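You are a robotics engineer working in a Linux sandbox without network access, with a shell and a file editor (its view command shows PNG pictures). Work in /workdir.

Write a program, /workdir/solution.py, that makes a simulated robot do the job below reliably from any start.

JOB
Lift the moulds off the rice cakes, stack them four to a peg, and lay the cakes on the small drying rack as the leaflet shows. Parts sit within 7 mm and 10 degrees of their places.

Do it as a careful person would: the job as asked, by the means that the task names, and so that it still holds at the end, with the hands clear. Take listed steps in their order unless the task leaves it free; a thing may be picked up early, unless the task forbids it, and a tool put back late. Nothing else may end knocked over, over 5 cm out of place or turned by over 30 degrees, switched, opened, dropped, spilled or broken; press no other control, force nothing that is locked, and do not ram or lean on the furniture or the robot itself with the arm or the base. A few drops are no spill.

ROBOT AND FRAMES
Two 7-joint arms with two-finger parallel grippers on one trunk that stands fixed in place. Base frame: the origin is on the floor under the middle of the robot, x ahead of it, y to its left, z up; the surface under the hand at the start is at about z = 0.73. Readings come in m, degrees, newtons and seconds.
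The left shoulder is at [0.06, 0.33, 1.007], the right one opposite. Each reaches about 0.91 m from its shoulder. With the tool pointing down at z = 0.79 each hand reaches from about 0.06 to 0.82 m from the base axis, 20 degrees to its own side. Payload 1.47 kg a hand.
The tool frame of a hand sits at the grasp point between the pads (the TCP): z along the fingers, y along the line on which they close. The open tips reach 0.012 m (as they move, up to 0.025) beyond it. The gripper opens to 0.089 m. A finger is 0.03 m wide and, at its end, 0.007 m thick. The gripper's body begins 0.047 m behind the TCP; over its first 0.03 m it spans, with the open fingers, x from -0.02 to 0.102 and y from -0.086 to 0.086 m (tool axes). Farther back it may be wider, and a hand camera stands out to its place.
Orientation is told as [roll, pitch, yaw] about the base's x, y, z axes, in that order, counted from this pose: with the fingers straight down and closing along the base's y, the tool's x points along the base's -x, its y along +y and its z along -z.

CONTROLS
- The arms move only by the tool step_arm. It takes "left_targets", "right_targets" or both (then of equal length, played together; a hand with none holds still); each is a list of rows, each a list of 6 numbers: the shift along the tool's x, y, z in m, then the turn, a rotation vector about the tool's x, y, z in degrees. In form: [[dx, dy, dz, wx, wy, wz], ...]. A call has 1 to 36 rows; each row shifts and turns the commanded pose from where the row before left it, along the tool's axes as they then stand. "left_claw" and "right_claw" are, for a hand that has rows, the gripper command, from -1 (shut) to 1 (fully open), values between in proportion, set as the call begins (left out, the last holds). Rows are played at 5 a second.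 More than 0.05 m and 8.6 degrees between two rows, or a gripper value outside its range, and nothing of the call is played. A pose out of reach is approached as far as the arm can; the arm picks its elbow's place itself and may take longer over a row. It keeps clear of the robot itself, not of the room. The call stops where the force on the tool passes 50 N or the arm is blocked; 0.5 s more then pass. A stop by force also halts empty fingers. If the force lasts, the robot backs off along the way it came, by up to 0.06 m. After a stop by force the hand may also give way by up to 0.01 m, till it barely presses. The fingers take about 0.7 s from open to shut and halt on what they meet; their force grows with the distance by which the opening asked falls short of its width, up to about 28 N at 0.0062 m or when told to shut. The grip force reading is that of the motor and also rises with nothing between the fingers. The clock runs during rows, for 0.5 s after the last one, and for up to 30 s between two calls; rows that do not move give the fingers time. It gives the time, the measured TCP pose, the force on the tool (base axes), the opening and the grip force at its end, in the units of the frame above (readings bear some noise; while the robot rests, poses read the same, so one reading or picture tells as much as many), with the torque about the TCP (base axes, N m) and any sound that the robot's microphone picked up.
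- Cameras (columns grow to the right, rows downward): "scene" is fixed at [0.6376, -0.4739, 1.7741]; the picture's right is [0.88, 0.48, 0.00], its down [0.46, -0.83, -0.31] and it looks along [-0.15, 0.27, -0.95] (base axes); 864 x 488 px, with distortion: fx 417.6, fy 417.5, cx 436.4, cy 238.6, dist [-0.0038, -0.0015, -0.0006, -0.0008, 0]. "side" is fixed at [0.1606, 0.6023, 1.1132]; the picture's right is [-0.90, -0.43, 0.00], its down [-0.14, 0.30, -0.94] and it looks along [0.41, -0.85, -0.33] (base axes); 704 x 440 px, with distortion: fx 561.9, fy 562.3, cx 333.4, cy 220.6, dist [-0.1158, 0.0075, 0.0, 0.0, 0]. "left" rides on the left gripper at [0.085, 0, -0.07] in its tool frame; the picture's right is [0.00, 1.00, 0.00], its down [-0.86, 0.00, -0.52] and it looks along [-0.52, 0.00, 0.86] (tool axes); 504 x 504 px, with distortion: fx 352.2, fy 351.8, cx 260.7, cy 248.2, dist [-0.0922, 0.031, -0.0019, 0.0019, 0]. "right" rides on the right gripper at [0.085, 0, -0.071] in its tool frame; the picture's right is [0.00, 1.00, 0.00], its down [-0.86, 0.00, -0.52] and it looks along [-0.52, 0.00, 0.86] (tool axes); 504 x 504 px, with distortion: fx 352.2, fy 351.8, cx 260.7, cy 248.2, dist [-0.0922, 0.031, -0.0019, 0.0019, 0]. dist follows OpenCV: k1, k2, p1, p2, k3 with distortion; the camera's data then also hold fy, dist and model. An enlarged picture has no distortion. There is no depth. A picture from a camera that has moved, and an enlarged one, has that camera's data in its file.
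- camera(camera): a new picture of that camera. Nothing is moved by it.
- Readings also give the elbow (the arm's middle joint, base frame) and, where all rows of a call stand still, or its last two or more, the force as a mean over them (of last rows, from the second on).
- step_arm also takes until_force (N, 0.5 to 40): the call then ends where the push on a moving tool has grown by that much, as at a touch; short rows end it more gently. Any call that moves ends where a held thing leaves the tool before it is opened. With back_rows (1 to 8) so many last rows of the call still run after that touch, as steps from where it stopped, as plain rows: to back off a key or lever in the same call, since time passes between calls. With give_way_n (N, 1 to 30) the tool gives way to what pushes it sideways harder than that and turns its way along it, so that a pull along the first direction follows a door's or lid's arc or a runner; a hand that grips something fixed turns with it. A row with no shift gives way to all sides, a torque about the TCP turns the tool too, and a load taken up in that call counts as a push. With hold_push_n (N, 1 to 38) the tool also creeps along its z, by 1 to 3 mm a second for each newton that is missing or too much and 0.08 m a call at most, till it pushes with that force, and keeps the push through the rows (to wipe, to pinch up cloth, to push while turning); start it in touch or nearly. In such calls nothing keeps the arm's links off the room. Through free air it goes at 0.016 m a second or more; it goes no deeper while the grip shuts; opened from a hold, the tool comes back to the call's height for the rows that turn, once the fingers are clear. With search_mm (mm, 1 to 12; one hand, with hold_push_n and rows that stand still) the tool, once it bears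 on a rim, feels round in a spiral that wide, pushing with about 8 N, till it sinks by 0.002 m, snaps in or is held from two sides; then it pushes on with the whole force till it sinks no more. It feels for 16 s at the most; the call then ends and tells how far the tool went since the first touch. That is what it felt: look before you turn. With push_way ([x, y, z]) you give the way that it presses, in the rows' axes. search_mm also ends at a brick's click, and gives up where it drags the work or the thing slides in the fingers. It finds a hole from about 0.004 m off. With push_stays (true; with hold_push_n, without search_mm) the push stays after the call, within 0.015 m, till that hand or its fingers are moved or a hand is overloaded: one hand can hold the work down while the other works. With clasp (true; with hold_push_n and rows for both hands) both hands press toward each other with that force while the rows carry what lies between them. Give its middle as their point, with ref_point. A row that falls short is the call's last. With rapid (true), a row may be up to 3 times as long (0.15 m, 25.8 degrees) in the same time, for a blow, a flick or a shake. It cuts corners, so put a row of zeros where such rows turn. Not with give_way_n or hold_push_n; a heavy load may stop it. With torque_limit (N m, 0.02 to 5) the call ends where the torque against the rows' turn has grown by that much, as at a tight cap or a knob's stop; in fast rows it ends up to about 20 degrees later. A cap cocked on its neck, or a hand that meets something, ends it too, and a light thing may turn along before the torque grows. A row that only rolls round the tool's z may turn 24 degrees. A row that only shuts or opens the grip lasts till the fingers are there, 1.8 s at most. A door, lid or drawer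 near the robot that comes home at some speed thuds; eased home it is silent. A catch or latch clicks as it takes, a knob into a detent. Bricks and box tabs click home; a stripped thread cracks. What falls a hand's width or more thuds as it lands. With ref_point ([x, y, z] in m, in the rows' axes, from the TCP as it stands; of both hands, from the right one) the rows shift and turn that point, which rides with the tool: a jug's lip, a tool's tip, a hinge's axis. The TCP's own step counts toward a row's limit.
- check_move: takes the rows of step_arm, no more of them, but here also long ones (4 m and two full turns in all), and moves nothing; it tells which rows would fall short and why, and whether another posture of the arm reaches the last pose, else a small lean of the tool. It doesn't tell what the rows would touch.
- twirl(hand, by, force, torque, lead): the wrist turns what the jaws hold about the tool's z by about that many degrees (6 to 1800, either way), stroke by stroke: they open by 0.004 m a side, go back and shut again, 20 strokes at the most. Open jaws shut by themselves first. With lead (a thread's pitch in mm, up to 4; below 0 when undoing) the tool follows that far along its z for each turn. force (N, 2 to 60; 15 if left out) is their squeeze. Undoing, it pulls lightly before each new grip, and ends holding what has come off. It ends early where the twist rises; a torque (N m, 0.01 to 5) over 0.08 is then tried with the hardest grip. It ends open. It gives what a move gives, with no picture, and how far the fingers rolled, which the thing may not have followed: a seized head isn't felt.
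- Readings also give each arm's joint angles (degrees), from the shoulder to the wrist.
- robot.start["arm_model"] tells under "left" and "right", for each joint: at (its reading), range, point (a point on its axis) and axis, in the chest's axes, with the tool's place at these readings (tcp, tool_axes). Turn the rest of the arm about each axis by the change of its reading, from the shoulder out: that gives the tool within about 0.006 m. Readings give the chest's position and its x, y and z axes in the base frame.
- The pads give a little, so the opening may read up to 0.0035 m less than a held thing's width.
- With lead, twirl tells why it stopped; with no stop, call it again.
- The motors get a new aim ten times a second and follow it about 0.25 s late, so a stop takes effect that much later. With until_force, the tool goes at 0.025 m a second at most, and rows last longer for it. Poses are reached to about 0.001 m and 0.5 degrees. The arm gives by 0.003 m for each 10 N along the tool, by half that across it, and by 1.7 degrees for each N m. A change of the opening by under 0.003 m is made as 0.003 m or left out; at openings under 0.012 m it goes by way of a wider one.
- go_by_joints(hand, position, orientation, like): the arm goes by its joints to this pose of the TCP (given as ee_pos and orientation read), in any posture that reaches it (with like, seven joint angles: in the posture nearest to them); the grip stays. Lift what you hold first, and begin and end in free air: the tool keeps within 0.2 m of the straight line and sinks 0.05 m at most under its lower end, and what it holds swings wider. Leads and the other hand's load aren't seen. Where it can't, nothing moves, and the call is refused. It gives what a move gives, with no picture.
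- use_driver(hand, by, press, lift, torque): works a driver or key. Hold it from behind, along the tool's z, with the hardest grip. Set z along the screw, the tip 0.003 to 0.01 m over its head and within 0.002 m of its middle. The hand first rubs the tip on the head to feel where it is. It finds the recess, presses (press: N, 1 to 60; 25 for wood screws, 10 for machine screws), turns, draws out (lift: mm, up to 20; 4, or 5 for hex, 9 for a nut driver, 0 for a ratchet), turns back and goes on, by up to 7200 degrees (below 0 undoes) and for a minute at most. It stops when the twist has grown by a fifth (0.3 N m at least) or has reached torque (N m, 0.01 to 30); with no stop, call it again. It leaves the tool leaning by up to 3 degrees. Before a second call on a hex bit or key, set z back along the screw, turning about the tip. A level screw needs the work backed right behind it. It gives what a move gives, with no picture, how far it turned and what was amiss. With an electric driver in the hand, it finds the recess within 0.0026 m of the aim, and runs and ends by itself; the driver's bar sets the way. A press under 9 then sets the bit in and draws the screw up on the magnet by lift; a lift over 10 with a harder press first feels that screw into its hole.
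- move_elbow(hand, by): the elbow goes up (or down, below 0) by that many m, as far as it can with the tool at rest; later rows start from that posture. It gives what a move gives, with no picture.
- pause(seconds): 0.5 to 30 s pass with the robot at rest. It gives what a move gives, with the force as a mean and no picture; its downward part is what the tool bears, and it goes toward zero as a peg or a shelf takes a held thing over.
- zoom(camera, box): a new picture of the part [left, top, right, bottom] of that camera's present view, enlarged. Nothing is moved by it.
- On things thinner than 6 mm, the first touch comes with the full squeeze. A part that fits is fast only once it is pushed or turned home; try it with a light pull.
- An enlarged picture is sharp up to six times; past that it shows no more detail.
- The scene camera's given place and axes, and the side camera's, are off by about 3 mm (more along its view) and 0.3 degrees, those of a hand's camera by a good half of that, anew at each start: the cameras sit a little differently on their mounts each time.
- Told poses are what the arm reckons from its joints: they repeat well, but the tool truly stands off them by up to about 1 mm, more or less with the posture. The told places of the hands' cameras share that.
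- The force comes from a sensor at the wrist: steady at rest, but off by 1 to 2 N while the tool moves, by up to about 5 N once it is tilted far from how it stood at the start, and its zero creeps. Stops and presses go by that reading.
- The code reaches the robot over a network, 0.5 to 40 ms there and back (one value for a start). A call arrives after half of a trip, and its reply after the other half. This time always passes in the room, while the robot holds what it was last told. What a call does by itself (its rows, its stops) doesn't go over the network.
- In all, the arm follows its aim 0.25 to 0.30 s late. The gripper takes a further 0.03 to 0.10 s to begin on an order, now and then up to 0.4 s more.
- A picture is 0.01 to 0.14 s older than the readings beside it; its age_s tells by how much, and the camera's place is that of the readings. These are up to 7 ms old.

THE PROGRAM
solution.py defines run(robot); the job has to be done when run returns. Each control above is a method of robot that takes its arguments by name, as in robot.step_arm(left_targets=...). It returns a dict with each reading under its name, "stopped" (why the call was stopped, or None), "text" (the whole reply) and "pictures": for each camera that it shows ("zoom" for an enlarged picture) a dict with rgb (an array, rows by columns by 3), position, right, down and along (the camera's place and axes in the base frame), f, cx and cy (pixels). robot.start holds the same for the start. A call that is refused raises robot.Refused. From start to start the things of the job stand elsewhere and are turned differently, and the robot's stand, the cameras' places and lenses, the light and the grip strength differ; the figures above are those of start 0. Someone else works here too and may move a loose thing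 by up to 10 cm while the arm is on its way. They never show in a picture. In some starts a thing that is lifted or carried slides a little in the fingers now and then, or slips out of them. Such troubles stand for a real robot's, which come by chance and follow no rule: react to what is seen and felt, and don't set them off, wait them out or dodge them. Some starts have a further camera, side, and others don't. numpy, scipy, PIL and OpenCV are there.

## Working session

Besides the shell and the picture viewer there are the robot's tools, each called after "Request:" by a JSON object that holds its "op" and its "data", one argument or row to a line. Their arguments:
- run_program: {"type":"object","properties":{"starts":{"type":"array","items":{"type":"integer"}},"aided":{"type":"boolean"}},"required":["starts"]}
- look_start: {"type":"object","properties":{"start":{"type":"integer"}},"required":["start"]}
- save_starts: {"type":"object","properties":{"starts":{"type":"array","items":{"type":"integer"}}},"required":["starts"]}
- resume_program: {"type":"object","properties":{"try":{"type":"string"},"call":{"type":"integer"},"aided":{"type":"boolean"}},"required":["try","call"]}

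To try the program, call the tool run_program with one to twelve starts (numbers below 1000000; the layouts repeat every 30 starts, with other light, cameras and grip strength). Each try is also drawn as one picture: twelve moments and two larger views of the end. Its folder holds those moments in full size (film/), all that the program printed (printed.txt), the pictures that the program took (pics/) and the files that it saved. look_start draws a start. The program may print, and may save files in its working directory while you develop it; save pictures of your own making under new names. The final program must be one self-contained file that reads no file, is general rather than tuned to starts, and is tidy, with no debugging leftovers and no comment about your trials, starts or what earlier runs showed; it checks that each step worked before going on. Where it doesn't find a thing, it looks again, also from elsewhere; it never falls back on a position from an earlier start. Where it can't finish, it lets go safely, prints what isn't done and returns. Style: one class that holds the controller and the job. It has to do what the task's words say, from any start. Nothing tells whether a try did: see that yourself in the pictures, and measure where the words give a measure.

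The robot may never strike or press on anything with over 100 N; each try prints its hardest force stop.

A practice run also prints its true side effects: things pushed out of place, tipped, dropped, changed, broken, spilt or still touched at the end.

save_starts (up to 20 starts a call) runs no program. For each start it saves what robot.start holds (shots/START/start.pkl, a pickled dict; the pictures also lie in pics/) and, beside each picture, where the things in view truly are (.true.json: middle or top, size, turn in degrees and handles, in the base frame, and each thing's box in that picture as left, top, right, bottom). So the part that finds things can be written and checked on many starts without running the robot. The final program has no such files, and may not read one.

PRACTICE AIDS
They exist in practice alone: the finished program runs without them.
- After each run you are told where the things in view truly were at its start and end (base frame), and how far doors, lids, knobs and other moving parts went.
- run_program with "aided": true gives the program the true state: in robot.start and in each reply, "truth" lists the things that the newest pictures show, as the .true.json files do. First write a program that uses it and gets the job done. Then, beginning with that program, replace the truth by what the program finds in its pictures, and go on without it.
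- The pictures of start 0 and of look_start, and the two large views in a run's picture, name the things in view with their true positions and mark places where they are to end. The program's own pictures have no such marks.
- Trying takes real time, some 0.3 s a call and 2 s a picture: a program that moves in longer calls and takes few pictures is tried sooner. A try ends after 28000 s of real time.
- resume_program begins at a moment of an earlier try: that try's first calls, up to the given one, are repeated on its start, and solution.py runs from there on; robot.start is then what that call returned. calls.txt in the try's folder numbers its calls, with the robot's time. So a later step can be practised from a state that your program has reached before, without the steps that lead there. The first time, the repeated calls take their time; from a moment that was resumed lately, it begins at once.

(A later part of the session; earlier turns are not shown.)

```bash
cd /workdir; wc -l w/job.py; cat w/job.py | sed -n 1,520p
```

```text
1146 w/job.py
"""Stack the ring moulds on the rack's pegs and lay the rice cakes on its mat.

Lengths are in metres and heights count from the table top. A frame is (x, y, angle in
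radians) on the table. A pose is (x, y, z, yaw, tilt) of a tool, with angles in degrees.
"""

from itertools import combinations
from types import SimpleNamespace as Record

import cv2
import numpy as np
from scipy.optimize import linear_sum_assignment
from scipy.spatial.transform import Rotation


class RiceCakeJob:
    """Finds the parts by camera and moves them one at a time, in the leaflet's order."""

    TABLE = 0.73
    WORK_MIDDLE, WORK_HALF = np.array([0.55, -0.17]), np.array([0.35, 0.65])
    TRAY_HALF, TRAY_CORNER, TRAY_FLOOR, TRAY_RIM = np.array([0.154, 0.111]), 0.035, 0.003, 0.028

    # The rack's frame has its origin in the middle and its y axis toward the pegs.
    RACK_HALF, RACK_TOP = np.array([0.155, 0.150]), 0.018
    MAT_MIDDLE, MAT_HALF, MAT_TOP = np.array([0.0, -0.034]), np.array([0.143, 0.104]), 0.014
    PEGS, PEG_TOP, PEG_TOP_RADIUS = np.array([[-0.070, 0.110], [0.070, 0.110]]), 0.092, 0.0197

    # The leaflet: moulds in pairs, then the cakes row by row, beginning at the pegs.
    MOULDS_PER_PEG = 4
    ROWS = {"black": 0.0345, "pink": -0.0345, "white": -0.104}
    COLUMNS = (-0.1045, -0.035, 0.035, 0.1045)
    KINDS = ("mould", *ROWS)
    TOLERANCES = (0.0045, 0.005, 0.0055)

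    # Jaw openings: wide to approach, tight as asked, held as reached, loose to let go.
    MOULD = Record(radius=0.02925, height=0.015, wide=0.071, tight=0.054, held=0.0585,
                   loose=0.066, tip_gap=0.0025, guard=6.0, tilt_cost=4.0)
    CAKE = Record(radius=0.025, height=0.018, wide=0.064, tight=0.043, held=0.043,
                  loose=0.056, tip_gap=0.0008, guard=3.0, tilt_cost=25.0)
    MOULD_WALL = 0.003

    FULL_OPENING, PALM, CAMERA = 0.089, 0.047, np.array([0.085, 0.0, -0.070])
    CARRY_HEIGHT, CLOSE_LOOK = 0.130, 0.026
    YAWS = np.arange(30.0, 331.0, 7.5)
    TILTS = np.array([0.0, 4.0, 8.0, 12.0, 16.0, -4.0, -8.0, -12.0, -16.0])
    MAX_TRANSFERS, MAX_CLEARINGS, MAX_FAILED_PICKS = 60, 6, 5

    # Which parts show in which tint, and the contrast (lower quartile, mean) their outlines need there.
    TINTED = {("dyed", "black"), ("dyed", "pink"), ("white", "pink"), ("white", "white"), ("mould", "mould")}
    CONTRASTS = {"dyed": (-1.0, 0.4), "white": (0.27, 0.4), "mould": (0.27, 0.6)}
    TABLE_CAST = (0.18, -0.12)
    FIT_ERROR = np.array([0.003, 0.003, 0.003, 2.5])

    CIRCLE = np.array([(np.cos(a), np.sin(a)) for a in np.radians(np.arange(0, 360, 6))])
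    SCATTER = np.random.default_rng(0).normal(size=(1000, 5))

    def __init__(self, robot):
        self.robot, self.reading = robot, robot.start
        self.arms = [self.new_arm(name) for name in ("left", "right")]
        self.active = self.held = self.rack = self.weave = self.wall = None
        self.trays, self.borders, self.parts, self.casts = [], [], [], {}
        self.failed_picks, self.transfers, self.clearings = [], 0, 0
        self.tolerance = self.TOLERANCES[0]
        self.stacks = [0] * len(self.PEGS)
        self.written_off = {}
        self.slots = [Record(kind="mould", local=local, peg=peg, level=level,
                             base=self.RACK_TOP + level * self.MOULD.height)
                      for level in range(self.MOULDS_PER_PEG) for peg, local in enumerate(self.PEGS)]
        self.slots += [Record(kind=kind, local=np.array([x, y]), base=self.MAT_TOP)
                       for kind, y in self.ROWS.items() for x in self.COLUMNS]

    # ------------------------------------------------------------------ geometry

    @staticmethod
    def to_local(frame, points):
        cos, sin = np.cos(frame[2]), np.sin(frame[2])
        return (points[..., :2] - frame[:2]) @ np.array([[cos, -sin], [sin, cos]])

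    @staticmethod
    def to_base(frame, points):
        cos, sin = np.cos(frame[2]), np.sin(frame[2])
        return points @ np.array([[cos, sin], [-sin, cos]]) + frame[:2]

    @staticmethod
    def outside(points, half, corner=0.0):
        """Signed distance from a centred rectangle with rounded corners."""
        beyond = np.abs(points) - half + corner
        return np.linalg.norm(np.maximum(beyond, 0), axis=-1) + np.minimum(beyond.max(-1), 0) - corner

    @staticmethod
    def apart(first, second):
        return np.linalg.norm(first[..., :2] - second[..., :2], axis=-1)

    @staticmethod
    def grid(half, step):
        counts = np.round(np.asarray(half) / step).astype(int)
        return np.dstack(np.meshgrid(*(np.arange(-n, n + 1) * step for n in counts)))

    @staticmethod
    def ramp(values, zero, one):
        return np.clip((values - zero) / (one - zero), 0, 1)

    def at_height(self, places, height):
        return np.concatenate([places, np.zeros_like(places[..., :1]) + self.TABLE + height], -1)

    def shape(self, kind):
        return self.MOULD if kind == "mould" else self.CAKE

    def on_rack(self, place):
        return self.outside(self.to_local(self.rack, place), self.RACK_HALF) < 0

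    def in_tray(self, tray, place):
        return self.outside(self.to_local(tray, place), self.TRAY_HALF) < 0

    def support(self, place):
        """Height of the surface at a place."""
        if self.on_rack(place):
            on_mat = self.outside(self.to_local(self.rack, place) - self.MAT_MIDDLE, self.MAT_HALF) < 0
            return self.MAT_TOP if on_mat else self.RACK_TOP
        return self.TRAY_FLOOR if any(self.in_tray(tray, place) for tray in self.trays) else 0.0

    # ------------------------------------------------------------------ arm control

    def new_arm(self, name):
        model = self.reading["arm_model"][name]
        joints = np.array(model["point"])
        hand = np.array(model["tcp"]) - joints[4]
        length = hand @ np.array(model["tool_axes"])[:, 2]
        arm = Record(name=name, shoulder=joints[0] + self.reading["chest position"],
                     stretch=np.linalg.norm(joints[3] - joints[0]) + np.linalg.norm(joints[4] - joints[3]),
                     hand_length=length, wrist_offset=np.sqrt(hand @ hand - length ** 2), mount=np.zeros(6),
                     fit_errors=[])
        place, _ = self.measured(arm)
        # The yaw is kept unwrapped, so that a turn never runs into the last joint's stop.
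        yaw = self.bearing(arm, place) + 180 + model["axis"][6][2] * model["at"][6]
        arm.pose = np.r_[place, yaw, 0.0]
        self.resync(arm)
        return arm

    def read(self, arm, what):
        return self.reading[f"{arm.name}_{what}"]

    def measured(self, arm):
        turn = Rotation.from_euler("xyz", self.read(arm, "orientation"), degrees=True)
        return np.array(self.read(arm, "ee_pos")), turn.as_matrix() * [-1, 1, -1]

    def resync(self, arm):
        place, arm.axes = self.measured(arm)
        _, tilt, yaw = self.read(arm, "orientation")
        arm.pose = np.r_[place, yaw + 360 * round((arm.pose[3] - yaw) / 360), tilt]

    @staticmethod
    def bearing(arm, place):
        way = place[..., :2] - arm.shoulder[:2]
        return np.degrees(np.arctan2(way[..., 1], way[..., 0]))

    @staticmethod
    def tool_axes(yaw, tilt):
        angles = np.stack(np.broadcast_arrays(tilt, yaw), -1)
        turn = Rotation.from_euler("yz", angles.reshape(-1, 2), degrees=True)
        return turn.as_matrix().reshape(angles.shape[:-1] + (3, 3)) * [-1, 1, -1]

    def tool_poses(self, point, offset, yaw, tilt):
        """Poses that bring the given offset in the tool's frame to a point."""
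        places = point - (self.tool_axes(yaw, tilt) @ offset[..., None])[..., 0]
        return np.stack(np.broadcast_arrays(*np.moveaxis(places, -1, 0), yaw, tilt), -1)

    def raised(self, poses, by=None):
        """The poses moved up by a distance, or else to the carrying height."""
        poses = np.array(poses)
        poses[..., 2] = np.maximum(poses[..., 2], self.TABLE + self.CARRY_HEIGHT) if by is None else poses[..., 2] + by
        return poses

    def move(self, arm, *goals, opening=None, guard=None, step=0.04):
        """Go straight from goal to goal; tell whether the last one was reached."""
        poses, start = [], arm.pose
        for goal in goals:
            way = goal - start
            rows = max(np.linalg.norm(way[:3]) / step, np.hypot(*way[3:]) / 8)
            shares = np.r_[0.4, np.ones(int(rows + 0.2)), 0.4]
            poses += list(start + np.outer(np.cumsum(shares) / shares.sum(), way))
            start = goal
        poses.append(start)
        options = {"until_force": guard} if guard else {}
        if opening:
            options[f"{arm.name}_claw"] = 2 * opening / self.FULL_OPENING - 1
        for first in range(0, len(poses), 36):
            rows = []
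            for pose in poses[first:first + 36]:
                axes = self.tool_axes(*pose[3:])
                turn = Rotation.from_matrix(arm.axes.T @ axes).as_rotvec(degrees=True)
                rows.append(np.r_[(pose[:3] - arm.pose[:3]) @ arm.axes, turn].round(7).tolist())
                arm.pose, arm.axes = pose, axes
            self.reading = self.robot.step_arm(**{f"{arm.name}_targets": rows}, **options)
            place, axes = self.measured(arm)
            twist = np.degrees(Rotation.from_matrix(axes.T @ arm.axes).magnitude())
            if self.reading["stopped"] or np.linalg.norm(place - arm.pose[:3]) > 0.005 or twist > 2:
                self.resync(arm)
                return False
        return True

    def set_jaws(self, arm, opening):
        self.move(arm, arm.pose, opening=opening)
        self.reading = self.robot.pause(seconds=0.5)

    def rise(self, arm):
        """Leave straight upward, slowly at first."""
        if arm.pose[2] < self.TABLE + self.CLOSE_LOOK + 0.02:
            if not self.move(arm, self.raised(arm.pose, self.CLOSE_LOOK), step=0.008):
                return False
        return arm.pose[2] > self.TABLE + self.CARRY_HEIGHT - 0.005 or self.move(arm, self.raised(arm.pose))

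    def raise_elbow(self, arm):
        try:
            self.reading = self.robot.move_elbow(hand=arm.name, by=0.4)
        except self.robot.Refused:
            return
        self.resync(arm)

    def travel(self, arm, goal, opening=None):
        """Go to a pose above everything on the table, with the other arm out of the way."""
        if self.active not in (None, arm.name):
            self.park(next(other for other in self.arms if other is not arm))
        self.active = arm.name
        for _ in range(3):
            if self.rise(arm):
                if abs(self.read(arm, "joint angles")[2]) > 35 and not self.held:
                    self.raise_elbow(arm)
                if self.move(arm, *self.detour(arm.pose, goal), goal, opening=opening):
                    return True
            if self.held and self.reading["stopped"]:
                return False
            self.raise_elbow(arm)
        return False

    def detour(self, start, goal):
        """A waypoint nearer the robot, if the straight way would pass close to the leaflet."""
        path = np.linspace(start, goal, 15)
        room = self.headroom(path)
        if room.min() > min(room[0], room[-1], 0.01) - 0.003:
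            return []
        return [path[room.argmin()] + [room.min() - 0.04, 0, 0, 0, 0]]

    def park(self, arm):
        left, right = self.trays
        place = np.array([0.45, left[1] + 0.35] if arm.name == "left" else [min(right[0] - 0.1, 0.42), right[1]])
        yaw = self.bearing(arm, place)
        self.active = None
        self.travel(arm, np.r_[self.at_height(place, 0.28), np.clip(arm.pose[3], yaw + 50, yaw + 310), 0])
        self.active = None

    # ------------------------------------------------------------------ room for the hand

    @staticmethod
    def tip(opening):
        """How far the fingertips reach beyond the tool's origin."""
        return 0.0255 - 2.97 * (opening - 0.0227) ** 2

    def finger_points(self, opening):
        half, tip = opening / 2, self.tip(opening)
        pad = [(x, half + y, tip - z) for x in np.linspace(-0.015, 0.015, 5)
               for y in (0, 0.007) for z in (0, 0.012, 0.025, 0.04)]
        back = [(x, half + 0.0135, tip - z) for x in (-0.009, 0, 0.009) for z in (0.008, 0.02, 0.035)]
        return np.array(pad + back)

    def hand_points(self, opening):
        link = [(x, opening / 2 + 0.02 + 0.028 * share, self.tip(opening) - 0.045 - 0.033 * share)
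                for x in (-0.012, 0.012) for share in np.linspace(0, 1, 4)]
        palm = [(x, y, -self.PALM) for x in (-0.02, 0.005, 0.03) for y in (0, 0.018, 0.036, 0.052)]
        camera = [(x, 0.016, z) for x, z in ((0.07, -0.078), (0.09, -0.065), (0.11, -0.09), (-0.055, -0.08))]
        wrist = [(x, y, -0.25) for x, y in ((-0.06, 0), (0, 0.06), (0.06, 0))]
        side = np.vstack([self.finger_points(opening), link, palm, camera, wrist])
        return np.vstack([side, side * [1, -1, 1]])

    def carried(self, poses, points):
        return poses[..., None, :3] + points @ self.tool_axes(poses[..., 3], poses[..., 4]).swapaxes(-1, -2)

    def clearance(self, poses, opening, spot):
        """Least gap from the hand to the trays, the rack and the parts around a spot."""
        points = self.carried(poses, self.hand_points(opening))
        height = points[..., 2] - self.TABLE
        local = self.to_local(self.rack, points)
        frame = np.maximum(self.outside(local, self.RACK_HALF), -self.outside(local - self.MAT_MIDDLE, self.MAT_HALF))
        gaps = [np.maximum(height - self.RACK_TOP, frame)] if spot.base < self.RACK_TOP else []
        wall = 0.009 + 0.019 * self.ramp(height, self.TRAY_RIM, self.TRAY_FLOOR)
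        for tray in self.trays:
            edge = self.outside(self.to_local(tray, points), self.TRAY_HALF, self.TRAY_CORNER)
            gaps.append(np.maximum(height - self.TRAY_RIM, np.maximum(edge, -edge - wall)))
        posts = [(peg, self.MOULD.radius, self.PEG_TOP) for peg in self.to_base(self.rack, self.PEGS)]
        posts += [(part.place, part.shape.radius, part.base + part.shape.height) for part in self.parts]
        for middle, radius, top in posts:
            if 0.012 < self.apart(middle, spot.place) < 0.17:
                gaps.append(np.maximum(height - top, self.apart(points, middle) - radius))
        return np.min(gaps, axis=(0, -1))

    def headroom(self, poses):
        """Least gap from the hand to the wall and to the leaflet, which leans behind the work."""
        points = self.carried(poses, self.hand_points(self.MOULD.wide))
        lean = 0.45 * (points[..., 2] - self.TABLE)
        aside, behind = [], []
        for frame, half in self.borders:
            ahead = np.array([np.cos(frame[2]), -np.sin(frame[2])])
            axis = np.argmax(np.abs(ahead))
            local = self.to_local(frame, points)
            aside.append(np.abs(local[..., 1 - axis]) - half[1 - axis])
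            behind.append(half[axis] + lean - local[..., axis] * np.sign(ahead[axis]))
        leaflet = np.take_along_axis(np.array(behind), np.argmin(aside, 0)[None], 0)[0]
        return np.minimum(leaflet, points[..., 1] - self.wall).min(-1)

    def strain(self, arm, poses):
        """Cost of poses near the ends of the arm's range or the edges of the room."""
        high = self.raised(poses)
        down = self.tool_axes(high[..., 3], high[..., 4])[..., 2]
        wrist = high[..., :3] - arm.hand_length * down - arm.shoulder
        along = (wrist * down).sum(-1)
        across = np.linalg.norm(wrist - along[..., None] * down, axis=-1) - arm.wrist_offset
        slack = arm.stretch - np.hypot(along, across)
        turn = np.abs(poses[..., 3] - self.bearing(arm, poses) - 180)
        cost = (5 * self.ramp(slack, 0.04, 0.005) ** 2 + 3 * self.ramp(turn, 120, 150) ** 2
                + 5 * self.ramp(np.linalg.norm(wrist[..., :2], axis=-1), 0.3, 0.15) ** 2
                + 5 * np.maximum(1 - self.headroom(poses) / 0.02, 0) ** 2)
        return np.where(slack > 0.005, cost, np.inf)

    # ------------------------------------------------------------------ planning

    def grip_offsets(self, shape, tilts):
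        """A part's middle in the tool's frame, with the fingertips just above its support."""
        lean, tip = np.radians(tilts), self.tip(shape.held)
        below = shape.tip_gap + tip * np.cos(lean) + 0.015 * np.abs(np.sin(lean)) - shape.height / 2
        way = np.stack([-(tip - 0.006) * np.sin(lean), 0 * lean, -below], -1)
        return (way[..., None, :] @ self.tool_axes(0, tilts))[..., 0, :]

    def stances(self, arm, spot, shape, opening, tilts, offsets):
        """Poses that hold a part at a spot, by tilt and yaw, with their costs."""
        middle = self.at_height(spot.place, spot.base + shape.height / 2)
        poses = self.tool_poses(middle, offsets[:, None], self.bearing(arm, middle) + self.YAWS, tilts[:, None])
        cost = self.strain(arm, poses) + (shape.tilt_cost * (tilts / 16) ** 2)[:, None]
        if np.isfinite(cost).any():
            room = self.clearance(poses, opening, spot)
            cost += np.where(room > 0, 20 * self.ramp(room, 0.006, 0) ** 2, np.inf)
        return poses, cost

    def spot(self, slot):
        return Record(place=self.to_base(self.rack, slot.local), base=slot.base)

    def occupant(self, slot):
        place = self.spot(slot).place
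        return next((part for part in self.parts
                     if part.kind == slot.kind and self.apart(part.place, place) < self.tolerance), None)

    def open_slots(self, kind):
        return [slot for slot in self.slots if slot.kind == kind
                and (slot.level >= self.stacks[slot.peg] if kind == "mould" else not self.occupant(slot))]

    def loose_parts(self, kind):
        placed = [self.occupant(slot) for slot in self.slots if slot.kind == kind != "mould"]
        return [part for part in self.parts if part.kind == kind and not any(part is other for other in placed)]

    def missing(self, kind):
        return max(len(self.open_slots(kind)) - len(self.loose_parts(kind)), 0)

    def in_the_way(self, place, shape, ignored=None):
        return [part for part in self.parts if part is not ignored
                and self.apart(part.place, place) < part.shape.radius + shape.radius]

    def blocked(self, spot, shape, ignored=None):
        return spot.base <= self.RACK_TOP and self.in_the_way(spot.place, shape, ignored)

    def pick_stances(self, arm, part):
        """Stances that take a part, preferring those near the arm's pose that have not failed before."""
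        offsets = self.grip_offsets(part.shape, self.TILTS)
        poses, cost = self.stances(arm, part, part.shape, part.shape.wide, self.TILTS, offsets)
        failures = [pose for pose in self.failed_picks if self.apart(pose, part.place) < 0.02]
        for pose in failures:
            cost += 8 * (np.abs((poses[..., 3] - pose[3] + 90) % 180 - 90) < 20)
        moulds = [other for other in self.in_the_way(part.place, part.shape, part) if other.kind == "mould"]
        if len(failures) >= self.MAX_FAILED_PICKS or (moulds and part.kind != "mould"):
            cost += np.inf
        return poses, cost + np.abs(poses[..., 3] - arm.pose[3]) / 120 + (arm.name != self.active)

    def route(self, arm, part, picks, slot, puts):
        """The cheapest pair of stances with the same tilt."""
        (pick_poses, pick_cost), (put_poses, put_cost) = picks, puts
        cost = pick_cost[:, :, None] + put_cost[:, None]
        cost += np.abs(pick_poses[:, :, None, 3] - put_poses[:, None, :, 3]) / 60
        if slot and self.blocked(self.spot(slot), part.shape, part):
            cost += np.inf
        tilt, yaw, _ = best = np.unravel_index(cost.argmin(), cost.shape)
        return Record(arm=arm, part=part, slot=slot, pose=pick_poses[tilt, yaw], cost=cost[best])

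    def plan(self, kind):
        """Pair the loose parts of a kind with its open slots; return the transfer to do first."""
        shape, parts, slots = self.shape(kind), self.loose_parts(kind), self.open_slots(kind)
        offsets = self.grip_offsets(shape, self.TILTS)
        routes = np.empty((len(self.arms), len(parts), len(slots)), object)
        for arm, table in zip(self.arms, routes):
            puts = [self.stances(arm, self.spot(slot), shape, shape.loose, self.TILTS, offsets) for slot in slots]
            for part, row in zip(parts, table):
                picks = self.pick_stances(arm, part)
                row[:] = [self.route(arm, part, picks, slot, put) for slot, put in zip(slots, puts)]
        cost = np.minimum(np.vectorize(lambda route: route.cost)(routes), 1000)
        pairs = [routes[cost[:, i, j].argmin(), i, j] for i, j in zip(*linear_sum_assignment(cost.min(0)))]
        return min((route for route in pairs if np.isfinite(route.cost)), default=None,
                   key=lambda route: (route.slot.base, not self.on_rack(route.part.place), route.cost))

    def plan_clearing(self, kind):
        """A transfer to a free spot, for a part that is in the way or cannot go straight to its slot."""
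        wanted = self.loose_parts(kind) + [self.spot(slot) for slot in self.open_slots(kind)]
        routes = []
        for part in (part for other in self.KINDS for part in self.loose_parts(other)):
            gap = min(self.apart(part.place, spot.place) for spot in wanted if spot is not part)
            if gap < 0.07 or part.kind == kind:
                for arm in self.arms:
                    picks = self.pick_stances(arm, part)
                    routes.append(self.route(arm, part, picks, None, picks))
                    routes[-1].cost += 1000 * min(gap, 0.07)
        self.clearings += 1
        return min((route for route in routes if np.isfinite(route.cost) and self.clearings <= self.MAX_CLEARINGS),
                   default=None, key=lambda route: route.cost)

    # ------------------------------------------------------------------ pictures

    def view(self, camera, picture):
        """A picture as brightness and two colour differences that are zero on the table."""
        red, green, blue = cv2.split(np.log(self.blur(picture["rgb"].astype(np.float32), 0.6) + 8))
        warm, purple = self.casts.get(camera, self.TABLE_CAST)
        colours = np.dstack([(red + green + blue) / 3, red - blue - warm, red + blue - 2 * green - purple])
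        light, warm, purple = cv2.split(colours)
        return Record(camera=camera, position=np.array(picture["position"]),
                      axes=np.array([picture[way] for way in ("right", "down", "along")]),
                      focal=np.array([picture["f"], picture.get("fy", picture["f"])]),
                      centre=np.array([picture["cx"], picture["cy"]]), lens=picture.get("dist", np.zeros(5)),
                      colours=colours, light=light, warm=warm, purple=purple, free=np.ones_like(light))

    def look(self, arm):
        """A view from a hand's camera, without the pixels that show the hand."""
        reply = self.robot.camera(camera=arm.name)
        self.reading = {**self.reading, **reply}
        view = self.view(arm.name, reply["pictures"][arm.name])
        view.tcp, view.tool = self.measured(arm)
        self.remount(view, arm.mount)
        half = self.read(arm, "grip_width") / 2
        link = [(x, y, z) for x in (-0.017, 0.017)
                for y, z in ((half, -0.012), (half + 0.025, -0.012), (0.09, -self.PALM), (0.02, -self.PALM))]
        for points in (self.finger_points(2 * half), np.array(link)):
            for side in (-1, 1):
                self.hide(view, view.tcp + points * [1, side, 1] @ view.tool.T)
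        view.free[-28:] = 0
        return view

    @staticmethod
    def remount(view, mount):
        """Correct a view by its camera's shift and turn on the hand."""
        view.position = view.position + view.tool @ mount[:3]
        view.axes = Rotation.from_rotvec(view.tool @ mount[3:]).apply(view.axes)

    def calibrate(self, views):
        """The camera's shift and turn that make its views agree on where the moulds lie."""
        def drift(view, part):
            ray = self.at_height(part.place, part.base + part.shape.height) - view.position
            motion = np.hstack([view.tool, np.cross(view.tool.T, ray).T])
            return motion[:2] - np.outer(ray[:2] / ray[2], motion[2])

        sightings = [(view, part) for view in views for part in self.parts_in(view) if part.kind == "mould"]
        rows, misses = [np.diag(np.repeat([0.3, 0.25], 3))], [np.zeros(6)]
        for first, second in combinations(sightings, 2):
            if self.apart(first[1].place, second[1].place) < 0.015:
                rows.append(drift(*first) - drift(*second))
                misses.append(second[1].place - first[1].place)
        return np.linalg.lstsq(np.vstack(rows), np.concatenate(misses), rcond=None)[0]

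    def look_over(self, place, height, tilt=24.0, aside=0.0, turn=0.0, only=None):
        """Look with a hand's camera from a height over a place, or from so far aside of it."""
        choices = []
        for arm in [self.held.arm] if self.held else [only] if only else self.arms:
            yaws = self.bearing(arm, place) + self.YAWS
            inward = (arm.shoulder[:2] - place) / self.apart(arm.shoulder, place)
            for short in (0.0, 0.04, 0.08):
                eyes = place + aside * self.tool_axes(yaws, 0)[:, :2, 0] + short * inward
                poses = self.tool_poses(self.at_height(eyes, height), self.CAMERA, yaws, tilt)
                cost = self.strain(arm, poses) + np.abs(np.abs(yaws - arm.pose[3]) - turn) / 60
                cost += 150 * short + 2 * (arm.name != self.active)
                choices.append((cost.min(), arm, poses[cost.argmin()]))
        cost, arm, pose = min(choices, key=lambda choice: choice[0])
        if cost > 40:
            return None
        self.travel(arm, pose, None if self.held else self.FULL_OPENING)
        view = self.look(arm)
        self.hide_held(view)
        return view

    @staticmethod
    def project(view, points):
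        seen = (points - view.position) @ view.axes.T
        flat = np.clip(seen[..., :2] / np.maximum(seen[..., 2:], 1e-3), -1.3, 1.3)
        spread = (flat ** 2).sum(-1, keepdims=True)
        k1, k2, p1, p2 = view.lens[:4]
        skew = np.array([p2, p1])
        bent = flat * (1 + k1 * spread + k2 * spread ** 2 + 2 * (flat @ skew)[..., None]) + skew * spread
        return view.centre + view.focal * bent

    def sample(self, view, image, points):
        pixels = self.project(view, points).astype(np.float32)
        values = cv2.remap(image, pixels.reshape(-1, *pixels.shape[-2:]), None, cv2.INTER_LINEAR)
        return values.reshape(pixels.shape[:-1] + image.shape[2:])

    def hide(self, view, points):
        hull = cv2.convexHull(self.project(view, points).astype(np.int32))
        cv2.fillConvexPoly(view.free, hull, 0)
        cv2.polylines(view.free, [hull], True, 0, 7)

    def hide_post(self, view, place, radius, low, high):
        self.hide(view, np.vstack([self.at_height(place + radius * self.CIRCLE, height) for height in (low, high)]))

    def hide_held(self, view):
        """Leave out the carried part, but not what shows through a mould."""
        if not self.held:
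            return
        middle, shape = view.tcp + view.tool @ self.held.offset, self.held.shape
        axes = view.tool @ self.tool_axes(0, self.held.tilt).T
```

```bash
cd /workdir; sed -n 520,860p w/job.py
```

```text
        axes = view.tool @ self.tool_axes(0, self.held.tilt).T
        spokes, up = self.CIRCLE @ axes[:, :2].T, axes[:, 2] * shape.height / 2
        radii = (shape.radius - self.MOULD_WALL, shape.radius) if shape is self.MOULD else (0, shape.radius + 0.003)
        for pair in zip(spokes, np.roll(spokes, 1, 0)):
            self.hide(view, np.array([middle + radius * spoke + end
                                      for radius in radii for spoke in pair for end in (up, -up)]))

    @staticmethod
    def blur(image, sigma):
        return cv2.GaussianBlur(image, (0, 0), sigma)

    def best_fit(self, score, guess, spread, rounds=5):
        """Maximise a score by ever narrower samples around the best values so far."""
        guess, spread = np.array(guess, float), np.array(spread, float)
        for _ in range(rounds):
            tries = guess + spread * self.SCATTER[:30 * len(guess) ** 2, :len(guess)]
            best = tries[np.argsort(score(tries))[-10:]]
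            guess, spread = best.mean(0), best.std(0) + 0.25 * spread
        return guess

    def edge_strength(self, view, points, across):
        """How clearly the picture shows edges at the points along the last axis, as far as they are in sight."""
        step = self.sample(view, view.colours, points + across) - self.sample(view, view.colours, points - across)
        seen = self.sample(view, view.free, points + across) * self.sample(view, view.free, points - across)
        return (np.tanh(np.linalg.norm(step, axis=-1) / 0.35) * seen).sum(-1) / (seen.sum(-1) + 5)

    def fit_edges(self, strength, guess, spread):
        """Fit values to edges, first roughly, then sharply; return them with the edges' strength."""
        rough = self.best_fit(lambda tries: strength(tries, 0.001), guess, spread)
        sharp = self.best_fit(lambda tries: strength(tries, 0.0005), rough, np.divide(spread, 4), 3)
        return sharp, strength(sharp[None], 0.0005)[0]

    def match(self, image, pattern, frame, turns, step):
        """Find a centred pattern in a plan centred on a frame; return its frame and correlation."""
        size = np.array(pattern.shape[::-1])
        best = None
        for turn in turns:
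            turned = cv2.warpAffine(pattern, cv2.getRotationMatrix2D((size - 1) / 2, -turn, 1), size)
            _, peak, _, corner = cv2.minMaxLoc(cv2.matchTemplate(image, turned, cv2.TM_CCORR))
            if best is None or peak > best[0]:
                best = peak, np.array(corner), turn, turned
        peak, corner, turn, turned = best
        under = image[corner[1]:corner[1] + size[1], corner[0]:corner[0] + size[0]]
        energy = (under[turned != 0] ** 2).sum() * (turned[under != 0] ** 2).sum()
        shift = (corner + (size - image.shape[::-1]) / 2) * step
        return np.r_[self.to_base(frame, shift), frame[2] + np.radians(turn)], peak / np.sqrt(energy + 1e-6)

    # ------------------------------------------------------------------ trays and rack

    def locate(self, view, tint, model, height, frame, reach, turns, step):
        """Find the frame at which the edges of a model fit those of a tint."""
        pattern = model(self.grid((0.23, 0.23), step)).astype(np.float32)
        pattern -= self.blur(pattern, 0.008 / step)
        points = self.at_height(self.to_base(frame, self.grid(reach + np.full(2, 0.23), step)), height)
        seen = self.sample(view, view.free, points)
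        plan = self.sample(view, tint, points)
        plan = (plan - self.blur(plan * seen, 0.008 / step) / (self.blur(seen, 0.008 / step) + 1e-3)) * seen
        return self.match(plan, np.where(np.abs(pattern) > 0.01, pattern, 0), frame, turns, step)

    def locate_tray(self, view, place, reach, step):
        def model(cells):
            return self.outside(cells, self.TRAY_HALF, self.TRAY_CORNER) < 0

        turquoise = self.ramp(view.purple + view.warm, -0.3, -0.8)
        tray, fit = self.locate(view, turquoise, model, self.TRAY_RIM, np.r_[place, 0], reach,
                                np.arange(-90, 90, 1.5), step)
        return tray if fit > 0.3 else None

    def locate_rack(self, view, place, reach):
        def model(cells):
            mat = self.outside(cells - self.MAT_MIDDLE, self.MAT_HALF) < 0
            return (self.outside(cells, self.RACK_HALF) < 0) - 0.4 * mat

        wood = self.ramp(view.warm, 0.0, 0.45)
        rack, _ = self.locate(view, wood, model, self.RACK_TOP, np.r_[place, 0], reach, np.arange(0, 360, 2), 0.004)
        return self.locate(view, wood, model, self.RACK_TOP, rack, 0.008, np.arange(-2, 2.1, 0.25), 0.001)

    def refine_rack(self, view):
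        """Fit the rack's frame finely to its four outer edges."""
        normals = np.repeat([(1, 0), (-1, 0), (0, 1), (0, -1)], 40, 0)
        edges = self.RACK_HALF * (normals + np.tile(np.linspace(-0.95, 0.95, 40), 4)[:, None] * normals[:, ::-1])
        across = np.pad(self.to_base(self.rack, normals) - self.rack[:2], ((0, 0), (0, 1)))

        def strength(frames):
            points = self.at_height(np.array([self.to_base(frame, edges) for frame in frames]), self.RACK_TOP)
            return self.edge_strength(view, points, 0.0012 * across)

        self.set_rack(self.best_fit(strength, self.rack, (0.001, 0.001, 0.005)))

    def locate_peg(self, view, guess):
        """Where the top of a peg shows through the mould that is held over it."""
        def strength(places, gap):
            rims = self.at_height(places[:, None] + self.PEG_TOP_RADIUS * self.CIRCLE, self.PEG_TOP)
            return self.edge_strength(view, rims, gap * np.pad(self.CIRCLE, ((0, 0), (0, 1))))

        place, fit = self.fit_edges(strength, guess, (0.003, 0.003))
        return place if fit > 0.3 and self.apart(place, guess) < 0.008 else guess

    def balance_colours(self, view, tray):
        """Take the table around a tray as this camera's neutral colour."""
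        cells = self.grid(self.TRAY_HALF + 0.04, 0.004)
        band = np.abs(self.outside(cells, self.TRAY_HALF, self.TRAY_CORNER) - 0.025) < 0.01
        points = self.at_height(self.to_base(tray, cells), 0)
        band &= self.sample(view, view.free, points) > 0.99
        shifts = [float(np.median(self.sample(view, image, points)[band])) for image in (view.warm, view.purple)]
        view.warm, view.purple = view.warm - shifts[0], view.purple - shifts[1]
        self.casts[view.camera] = np.add(self.casts.get(view.camera, self.TABLE_CAST), shifts).tolist()

    def find_layout(self, view):
        """Roughly find both trays and the rack in a fixed camera's view."""
        trays = []
        for _ in range(2):
            tray = self.locate_tray(view, self.WORK_MIDDLE, self.WORK_HALF, 0.005)
            if tray is None:
                return False
            self.balance_colours(view, tray)
            self.hide_post(view, tray[:2], 0.14, 0, self.TRAY_RIM)
            trays.append(tray)
        self.trays = sorted(trays, key=lambda tray: -tray[1])
        self.rack, fit = self.locate_rack(view, np.mean(trays, 0)[:2], 0.2)
        self.borders = [(self.rack, self.RACK_HALF)] + [(tray, self.TRAY_HALF) for tray in self.trays]
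        self.wall = self.trays[1][1] - self.TRAY_HALF[1] - 0.04
        return fit > 0.15

    def set_rack(self, rack):
        for part in self.parts:
            if self.on_rack(part.place):
                part.place = self.to_base(rack, self.to_local(self.rack, part.place))
        self.rack = rack

    def mat_frame(self):
        return np.r_[self.to_base(self.rack, self.MAT_MIDDLE), self.rack[2]]

    def weave_in(self, view, margin):
        """A plan of the mat's weave with even contrast; zero where no mat shows."""
        cells = self.grid(self.MAT_HALF + margin, 0.001)
        points = self.at_height(self.to_base(self.mat_frame(), cells), self.MAT_TOP)
        light, warm, purple, free = (self.sample(view, image, points)
                                     for image in (view.light, view.warm, view.purple, view.free))
        mat = (self.blur(warm, 2) > 0.15) & (np.abs(purple) < 0.15) & (free > 0.99)
        seen = cv2.morphologyEx(mat.astype(np.float32), cv2.MORPH_OPEN, np.ones((5, 5)))
        detail = (light - self.blur(light * seen, 3) / (self.blur(seen, 3) + 1e-3)) * seen
        return detail / np.sqrt(self.blur(detail ** 2, 6) / (self.blur(seen, 6) + 1e-3) + 1e-3), cells

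    def track_rack(self, view):
        """Refine the rack's frame by its weave; tell whether it still stands where it stood."""
        mat, fit = self.match(self.weave_in(view, 0.12)[0], self.weave, self.mat_frame(),
                              np.arange(-2, 2.1, 0.5), 0.001)
        if fit < 0.3 or self.apart(mat, self.mat_frame()) > 0.01:
            return False
        self.set_rack(np.r_[self.to_base(mat, -self.MAT_MIDDLE), mat[2]])
        return True

    def survey_rack(self):
        """Find the rack by its outline from straight above, and the parts on and around it."""
        turn = 0.0
        for _ in range(4):
            view = self.look_over(self.rack[:2], 0.40, turn=turn)
            if view is None:
                break
            rack, fit = self.locate_rack(view, self.rack[:2], 0.13)
            shift, turn = self.apart(rack, self.rack), 0.0 if fit > 0.35 else 120.0
            if fit > 0.35:
                self.set_rack(rack)
                if shift < 0.03:
                    self.refine_rack(view)
                    if self.weave is None:
                        weave, cells = self.weave_in(view, 0.01)
                        self.weave = weave * (self.outside(cells, self.MAT_HALF) < -0.004)
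                    self.update_parts(view)
                    return True
        return False

    def rack_stayed(self):
        """Find the rack anew; tell whether it stands where it was thought to."""
        before = self.to_base(self.rack, self.PEGS)
        self.survey_rack()
        return self.apart(before, self.to_base(self.rack, self.PEGS)).max() < 0.01

    def survey_tray(self, index, arm=None):
        """Find a tray and its parts; with a given arm, from three sides to calibrate its camera."""
        for turn in (0.0, 120.0, 120.0):
            view = self.look_over(self.trays[index][:2], 0.31, turn=turn, only=arm)
            tray = view and self.locate_tray(view, self.trays[index][:2], 0.11, 0.004)
            if tray is not None:
                break
        else:
            return False
        if self.apart(tray, self.trays[index]) > 0.015:
            self.parts = [part for part in self.parts if not self.in_tray(self.trays[index], part.place)]
        self.trays[index] = tray
        self.balance_colours(view, tray)
        views = [view]
        if arm:
            views += filter(None, [self.look_over(tray[:2], 0.20, 0.0, 0.07, turn, arm) for turn in (80.0, 170.0)])
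            correction = self.calibrate(views)
            arm.mount += correction
            for other in views:
                self.remount(other, correction)
        exact = self.locate_tray(view, tray[:2], 0.012, 0.001)
        self.trays[index] = tray if exact is None else exact
        for other in views:
            self.update_parts(other)
        return True

    def survey(self, place):
        """Look afresh at the rack or tray under a place, or else at the table there."""
        trays = [index for index, tray in enumerate(self.trays) if self.in_tray(tray, place)]
        if self.on_rack(place):
            self.survey_rack()
        elif trays:
            self.survey_tray(trays[0])
        else:
            self.scan(place)

    def scan(self, place):
        if view := self.look_over(place, 0.31):
            self.update_parts(view)

    def stack_in(self, view, peg):
        """The number of moulds on a peg, by the height of the grey band they make, seen from aside."""
        place = self.to_base(self.rack, self.PEGS[peg])
        way = view.position[:2] - place
        front = place + self.MOULD.radius * self.CIRCLE[np.argsort(self.CIRCLE @ way)[-7:]]
        step = 0.0005
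        heights = np.arange(self.RACK_TOP - 0.008, self.PEG_TOP + 0.012, step)[:, None]
        points = self.at_height(front[:, None] + 0 * heights, heights)
        grey = self.ramp(np.median(self.sample(view, view.warm, points), 0), 0.38, 0.22).sum() * step
        slope = (np.linalg.norm(way) - self.MOULD.radius) / (view.position[2] - self.TABLE - 0.05)
        return max((grey - self.MOULD_WALL / slope) / self.MOULD.height, 0)

    def count_moulds(self, peg):
        """Confirm the count on a peg; if it seems to differ, settle it from more sides."""
        counts = []
        for turn in (0.0, 90.0, 150.0):
            view = self.look_over(self.to_base(self.rack, self.PEGS[peg]), 0.205, 0.0, 0.14, turn)
            if view and (self.track_rack(view) or self.rack_stayed()):
                counts.append(self.stack_in(view, peg))
                self.update_parts(view)
                if abs(counts[-1] - self.stacks[peg]) < 0.4:
                    return
        if counts:
            self.stacks[peg] = round(np.median(counts))

    # ------------------------------------------------------------------ parts

    def tints(self, view):
        neutral, dull = self.ramp(np.abs(view.purple), 0.25, 0.12), self.ramp(view.light, 5.45, 5.25)
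        return {"dyed": self.ramp(view.purple, 0.08, 0.25),
                "white": neutral * self.ramp(view.warm, 0.3, 0.05) * self.ramp(view.warm, -0.6, -0.2) + view.light,
                "mould": neutral * self.ramp(view.warm, 0.02, -0.08) * self.ramp(view.warm, -0.65, -0.45) * dull}

    def outline(self, view, places, radii, low, high):
        """Points on the outlines of upright cylinders, by place, radius and direction."""
        facing = (view.position[:2] - places) @ self.CIRCLE.T > 0
        flat = places[:, None, None] + radii[:, None, None] * self.CIRCLE
        return self.at_height(flat, np.where(facing, low, high)[:, None, :, None])

    def outline_steps(self, view, tint, shape, places, base):
        """How much a tint falls off across a part's outline, and where that outline shows."""
        top = base + shape.height
        if shape is self.MOULD:
            gaps = np.array([0.001, 0.002])
            inner = self.outline(view, places, shape.radius - gaps, top, top)
            outer = self.outline(view, places, shape.radius + gaps, base, top)
        else:
            gaps = np.array([0.001, 0.003, 0.005])
            inner, outer = (self.outline(view, places, shape.radius - 0.001 + side * gaps, base, top - 0.006)
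                            for side in (-1, 1))
        seen = self.sample(view, view.free, np.hstack([inner, outer])).min(1) > 0.99
        return self.sample(view, tint, inner).mean(1) - self.sample(view, tint, outer).mean(1), seen

    def cake_kind(self, view, place, base):
        """A cake's colour, taken between the grains, where bright light does not bleach it."""
        top = self.at_height(place + np.linspace(0.003, 0.015, 7)[:, None, None] * self.CIRCLE,
                             base + self.CAKE.height)
        seen = self.sample(view, view.free, top) > 0.99
        if seen.mean() < 0.3:
            return None
        light, warm, purple = (self.sample(view, image, top)[seen] for image in (view.light, view.warm, view.purple))
        shaded = light <= max(np.percentile(light, 15), 5.25)
        warm, purple = np.median(warm[shaded]), np.median(purple[shaded])
        if purple > 0.13:
            return "black" if purple - warm > 0.33 else "pink"
        return "white" if purple > -0.15 and -0.25 < warm < 0.25 else None

    def sight_radius(self, view):
        return 1.1 * (view.position[2] - self.TABLE)

    def blobs(self, view, tint, radii):
        """Places where a tint is stronger between the first two radii than between the last two."""
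        step = 0.002
        places = view.position[:2] + self.grid(np.full(2, self.sight_radius(view) + 0.04), step)
        points = self.at_height(places, 0.02)
        seen = self.sample(view, view.free, points)
        values = self.sample(view, tint, points) * seen
        distance = np.linalg.norm(self.grid((0.04, 0.04), step), axis=-1)
        means, usable = [], self.apart(places, view.position) < self.sight_radius(view)
        for inner, outer in zip(radii, radii[1:]):
            band = ((distance >= inner) & (distance < outer)).astype(np.float32)
            share = cv2.filter2D(seen, -1, band / band.sum())
            means.append(cv2.filter2D(values, -1, band / band.sum()) / (share + 1e-3))
            usable &= share > 0.5
        score = (means[0] - means[1]) * usable
        return places[(score > 0.15) & (score == cv2.dilate(score, np.ones((17, 17))))]

    def fit_part(self, view, name, tint, guess):
        shape, base = self.shape(name), self.support(guess)

        def score(places):
            steps, seen = self.outline_steps(view, tint, shape, places, base)
            return (np.clip(steps, -0.3, 1) * seen).sum(-1) / (seen.sum(-1) + 5)

        kind = "mould" if name == "mould" else self.cake_kind(view, guess, base)
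        if (name, kind) not in self.TINTED:
            return None
        place = self.best_fit(score, guess, (0.003, 0.003), 4)
        steps, seen = self.outline_steps(view, tint, shape, place[None], base)
        if seen.mean() < 0.6:
            return None
        least_quartile, least_mean = self.CONTRASTS[name]
        if np.percentile(steps[seen], 25) < least_quartile or steps[seen].mean() < least_mean:
            return None
        doubt = (view.position[2] - self.TABLE + self.apart(place, view.position)) / seen.mean() ** 2
        return Record(kind=kind, shape=shape, place=place, base=base, doubt=doubt)

    def parts_in(self, view):
        found = []
        for name, tint in self.tints(view).items():
            radii = (0.0255, 0.0305, 0.037) if name == "mould" else (0.012, 0.025, 0.035)
            for guess in self.blobs(view, tint, radii):
                part = self.fit_part(view, name, tint, guess)
                if part and not self.twin(part, found):
                    found.append(part)
        return found

    def twin(self, part, others):
        return next((other for other in others
                     if other.kind == part.kind and self.apart(other.place, part.place) < 0.02), None)

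    def in_plain_sight(self, view, part):
```

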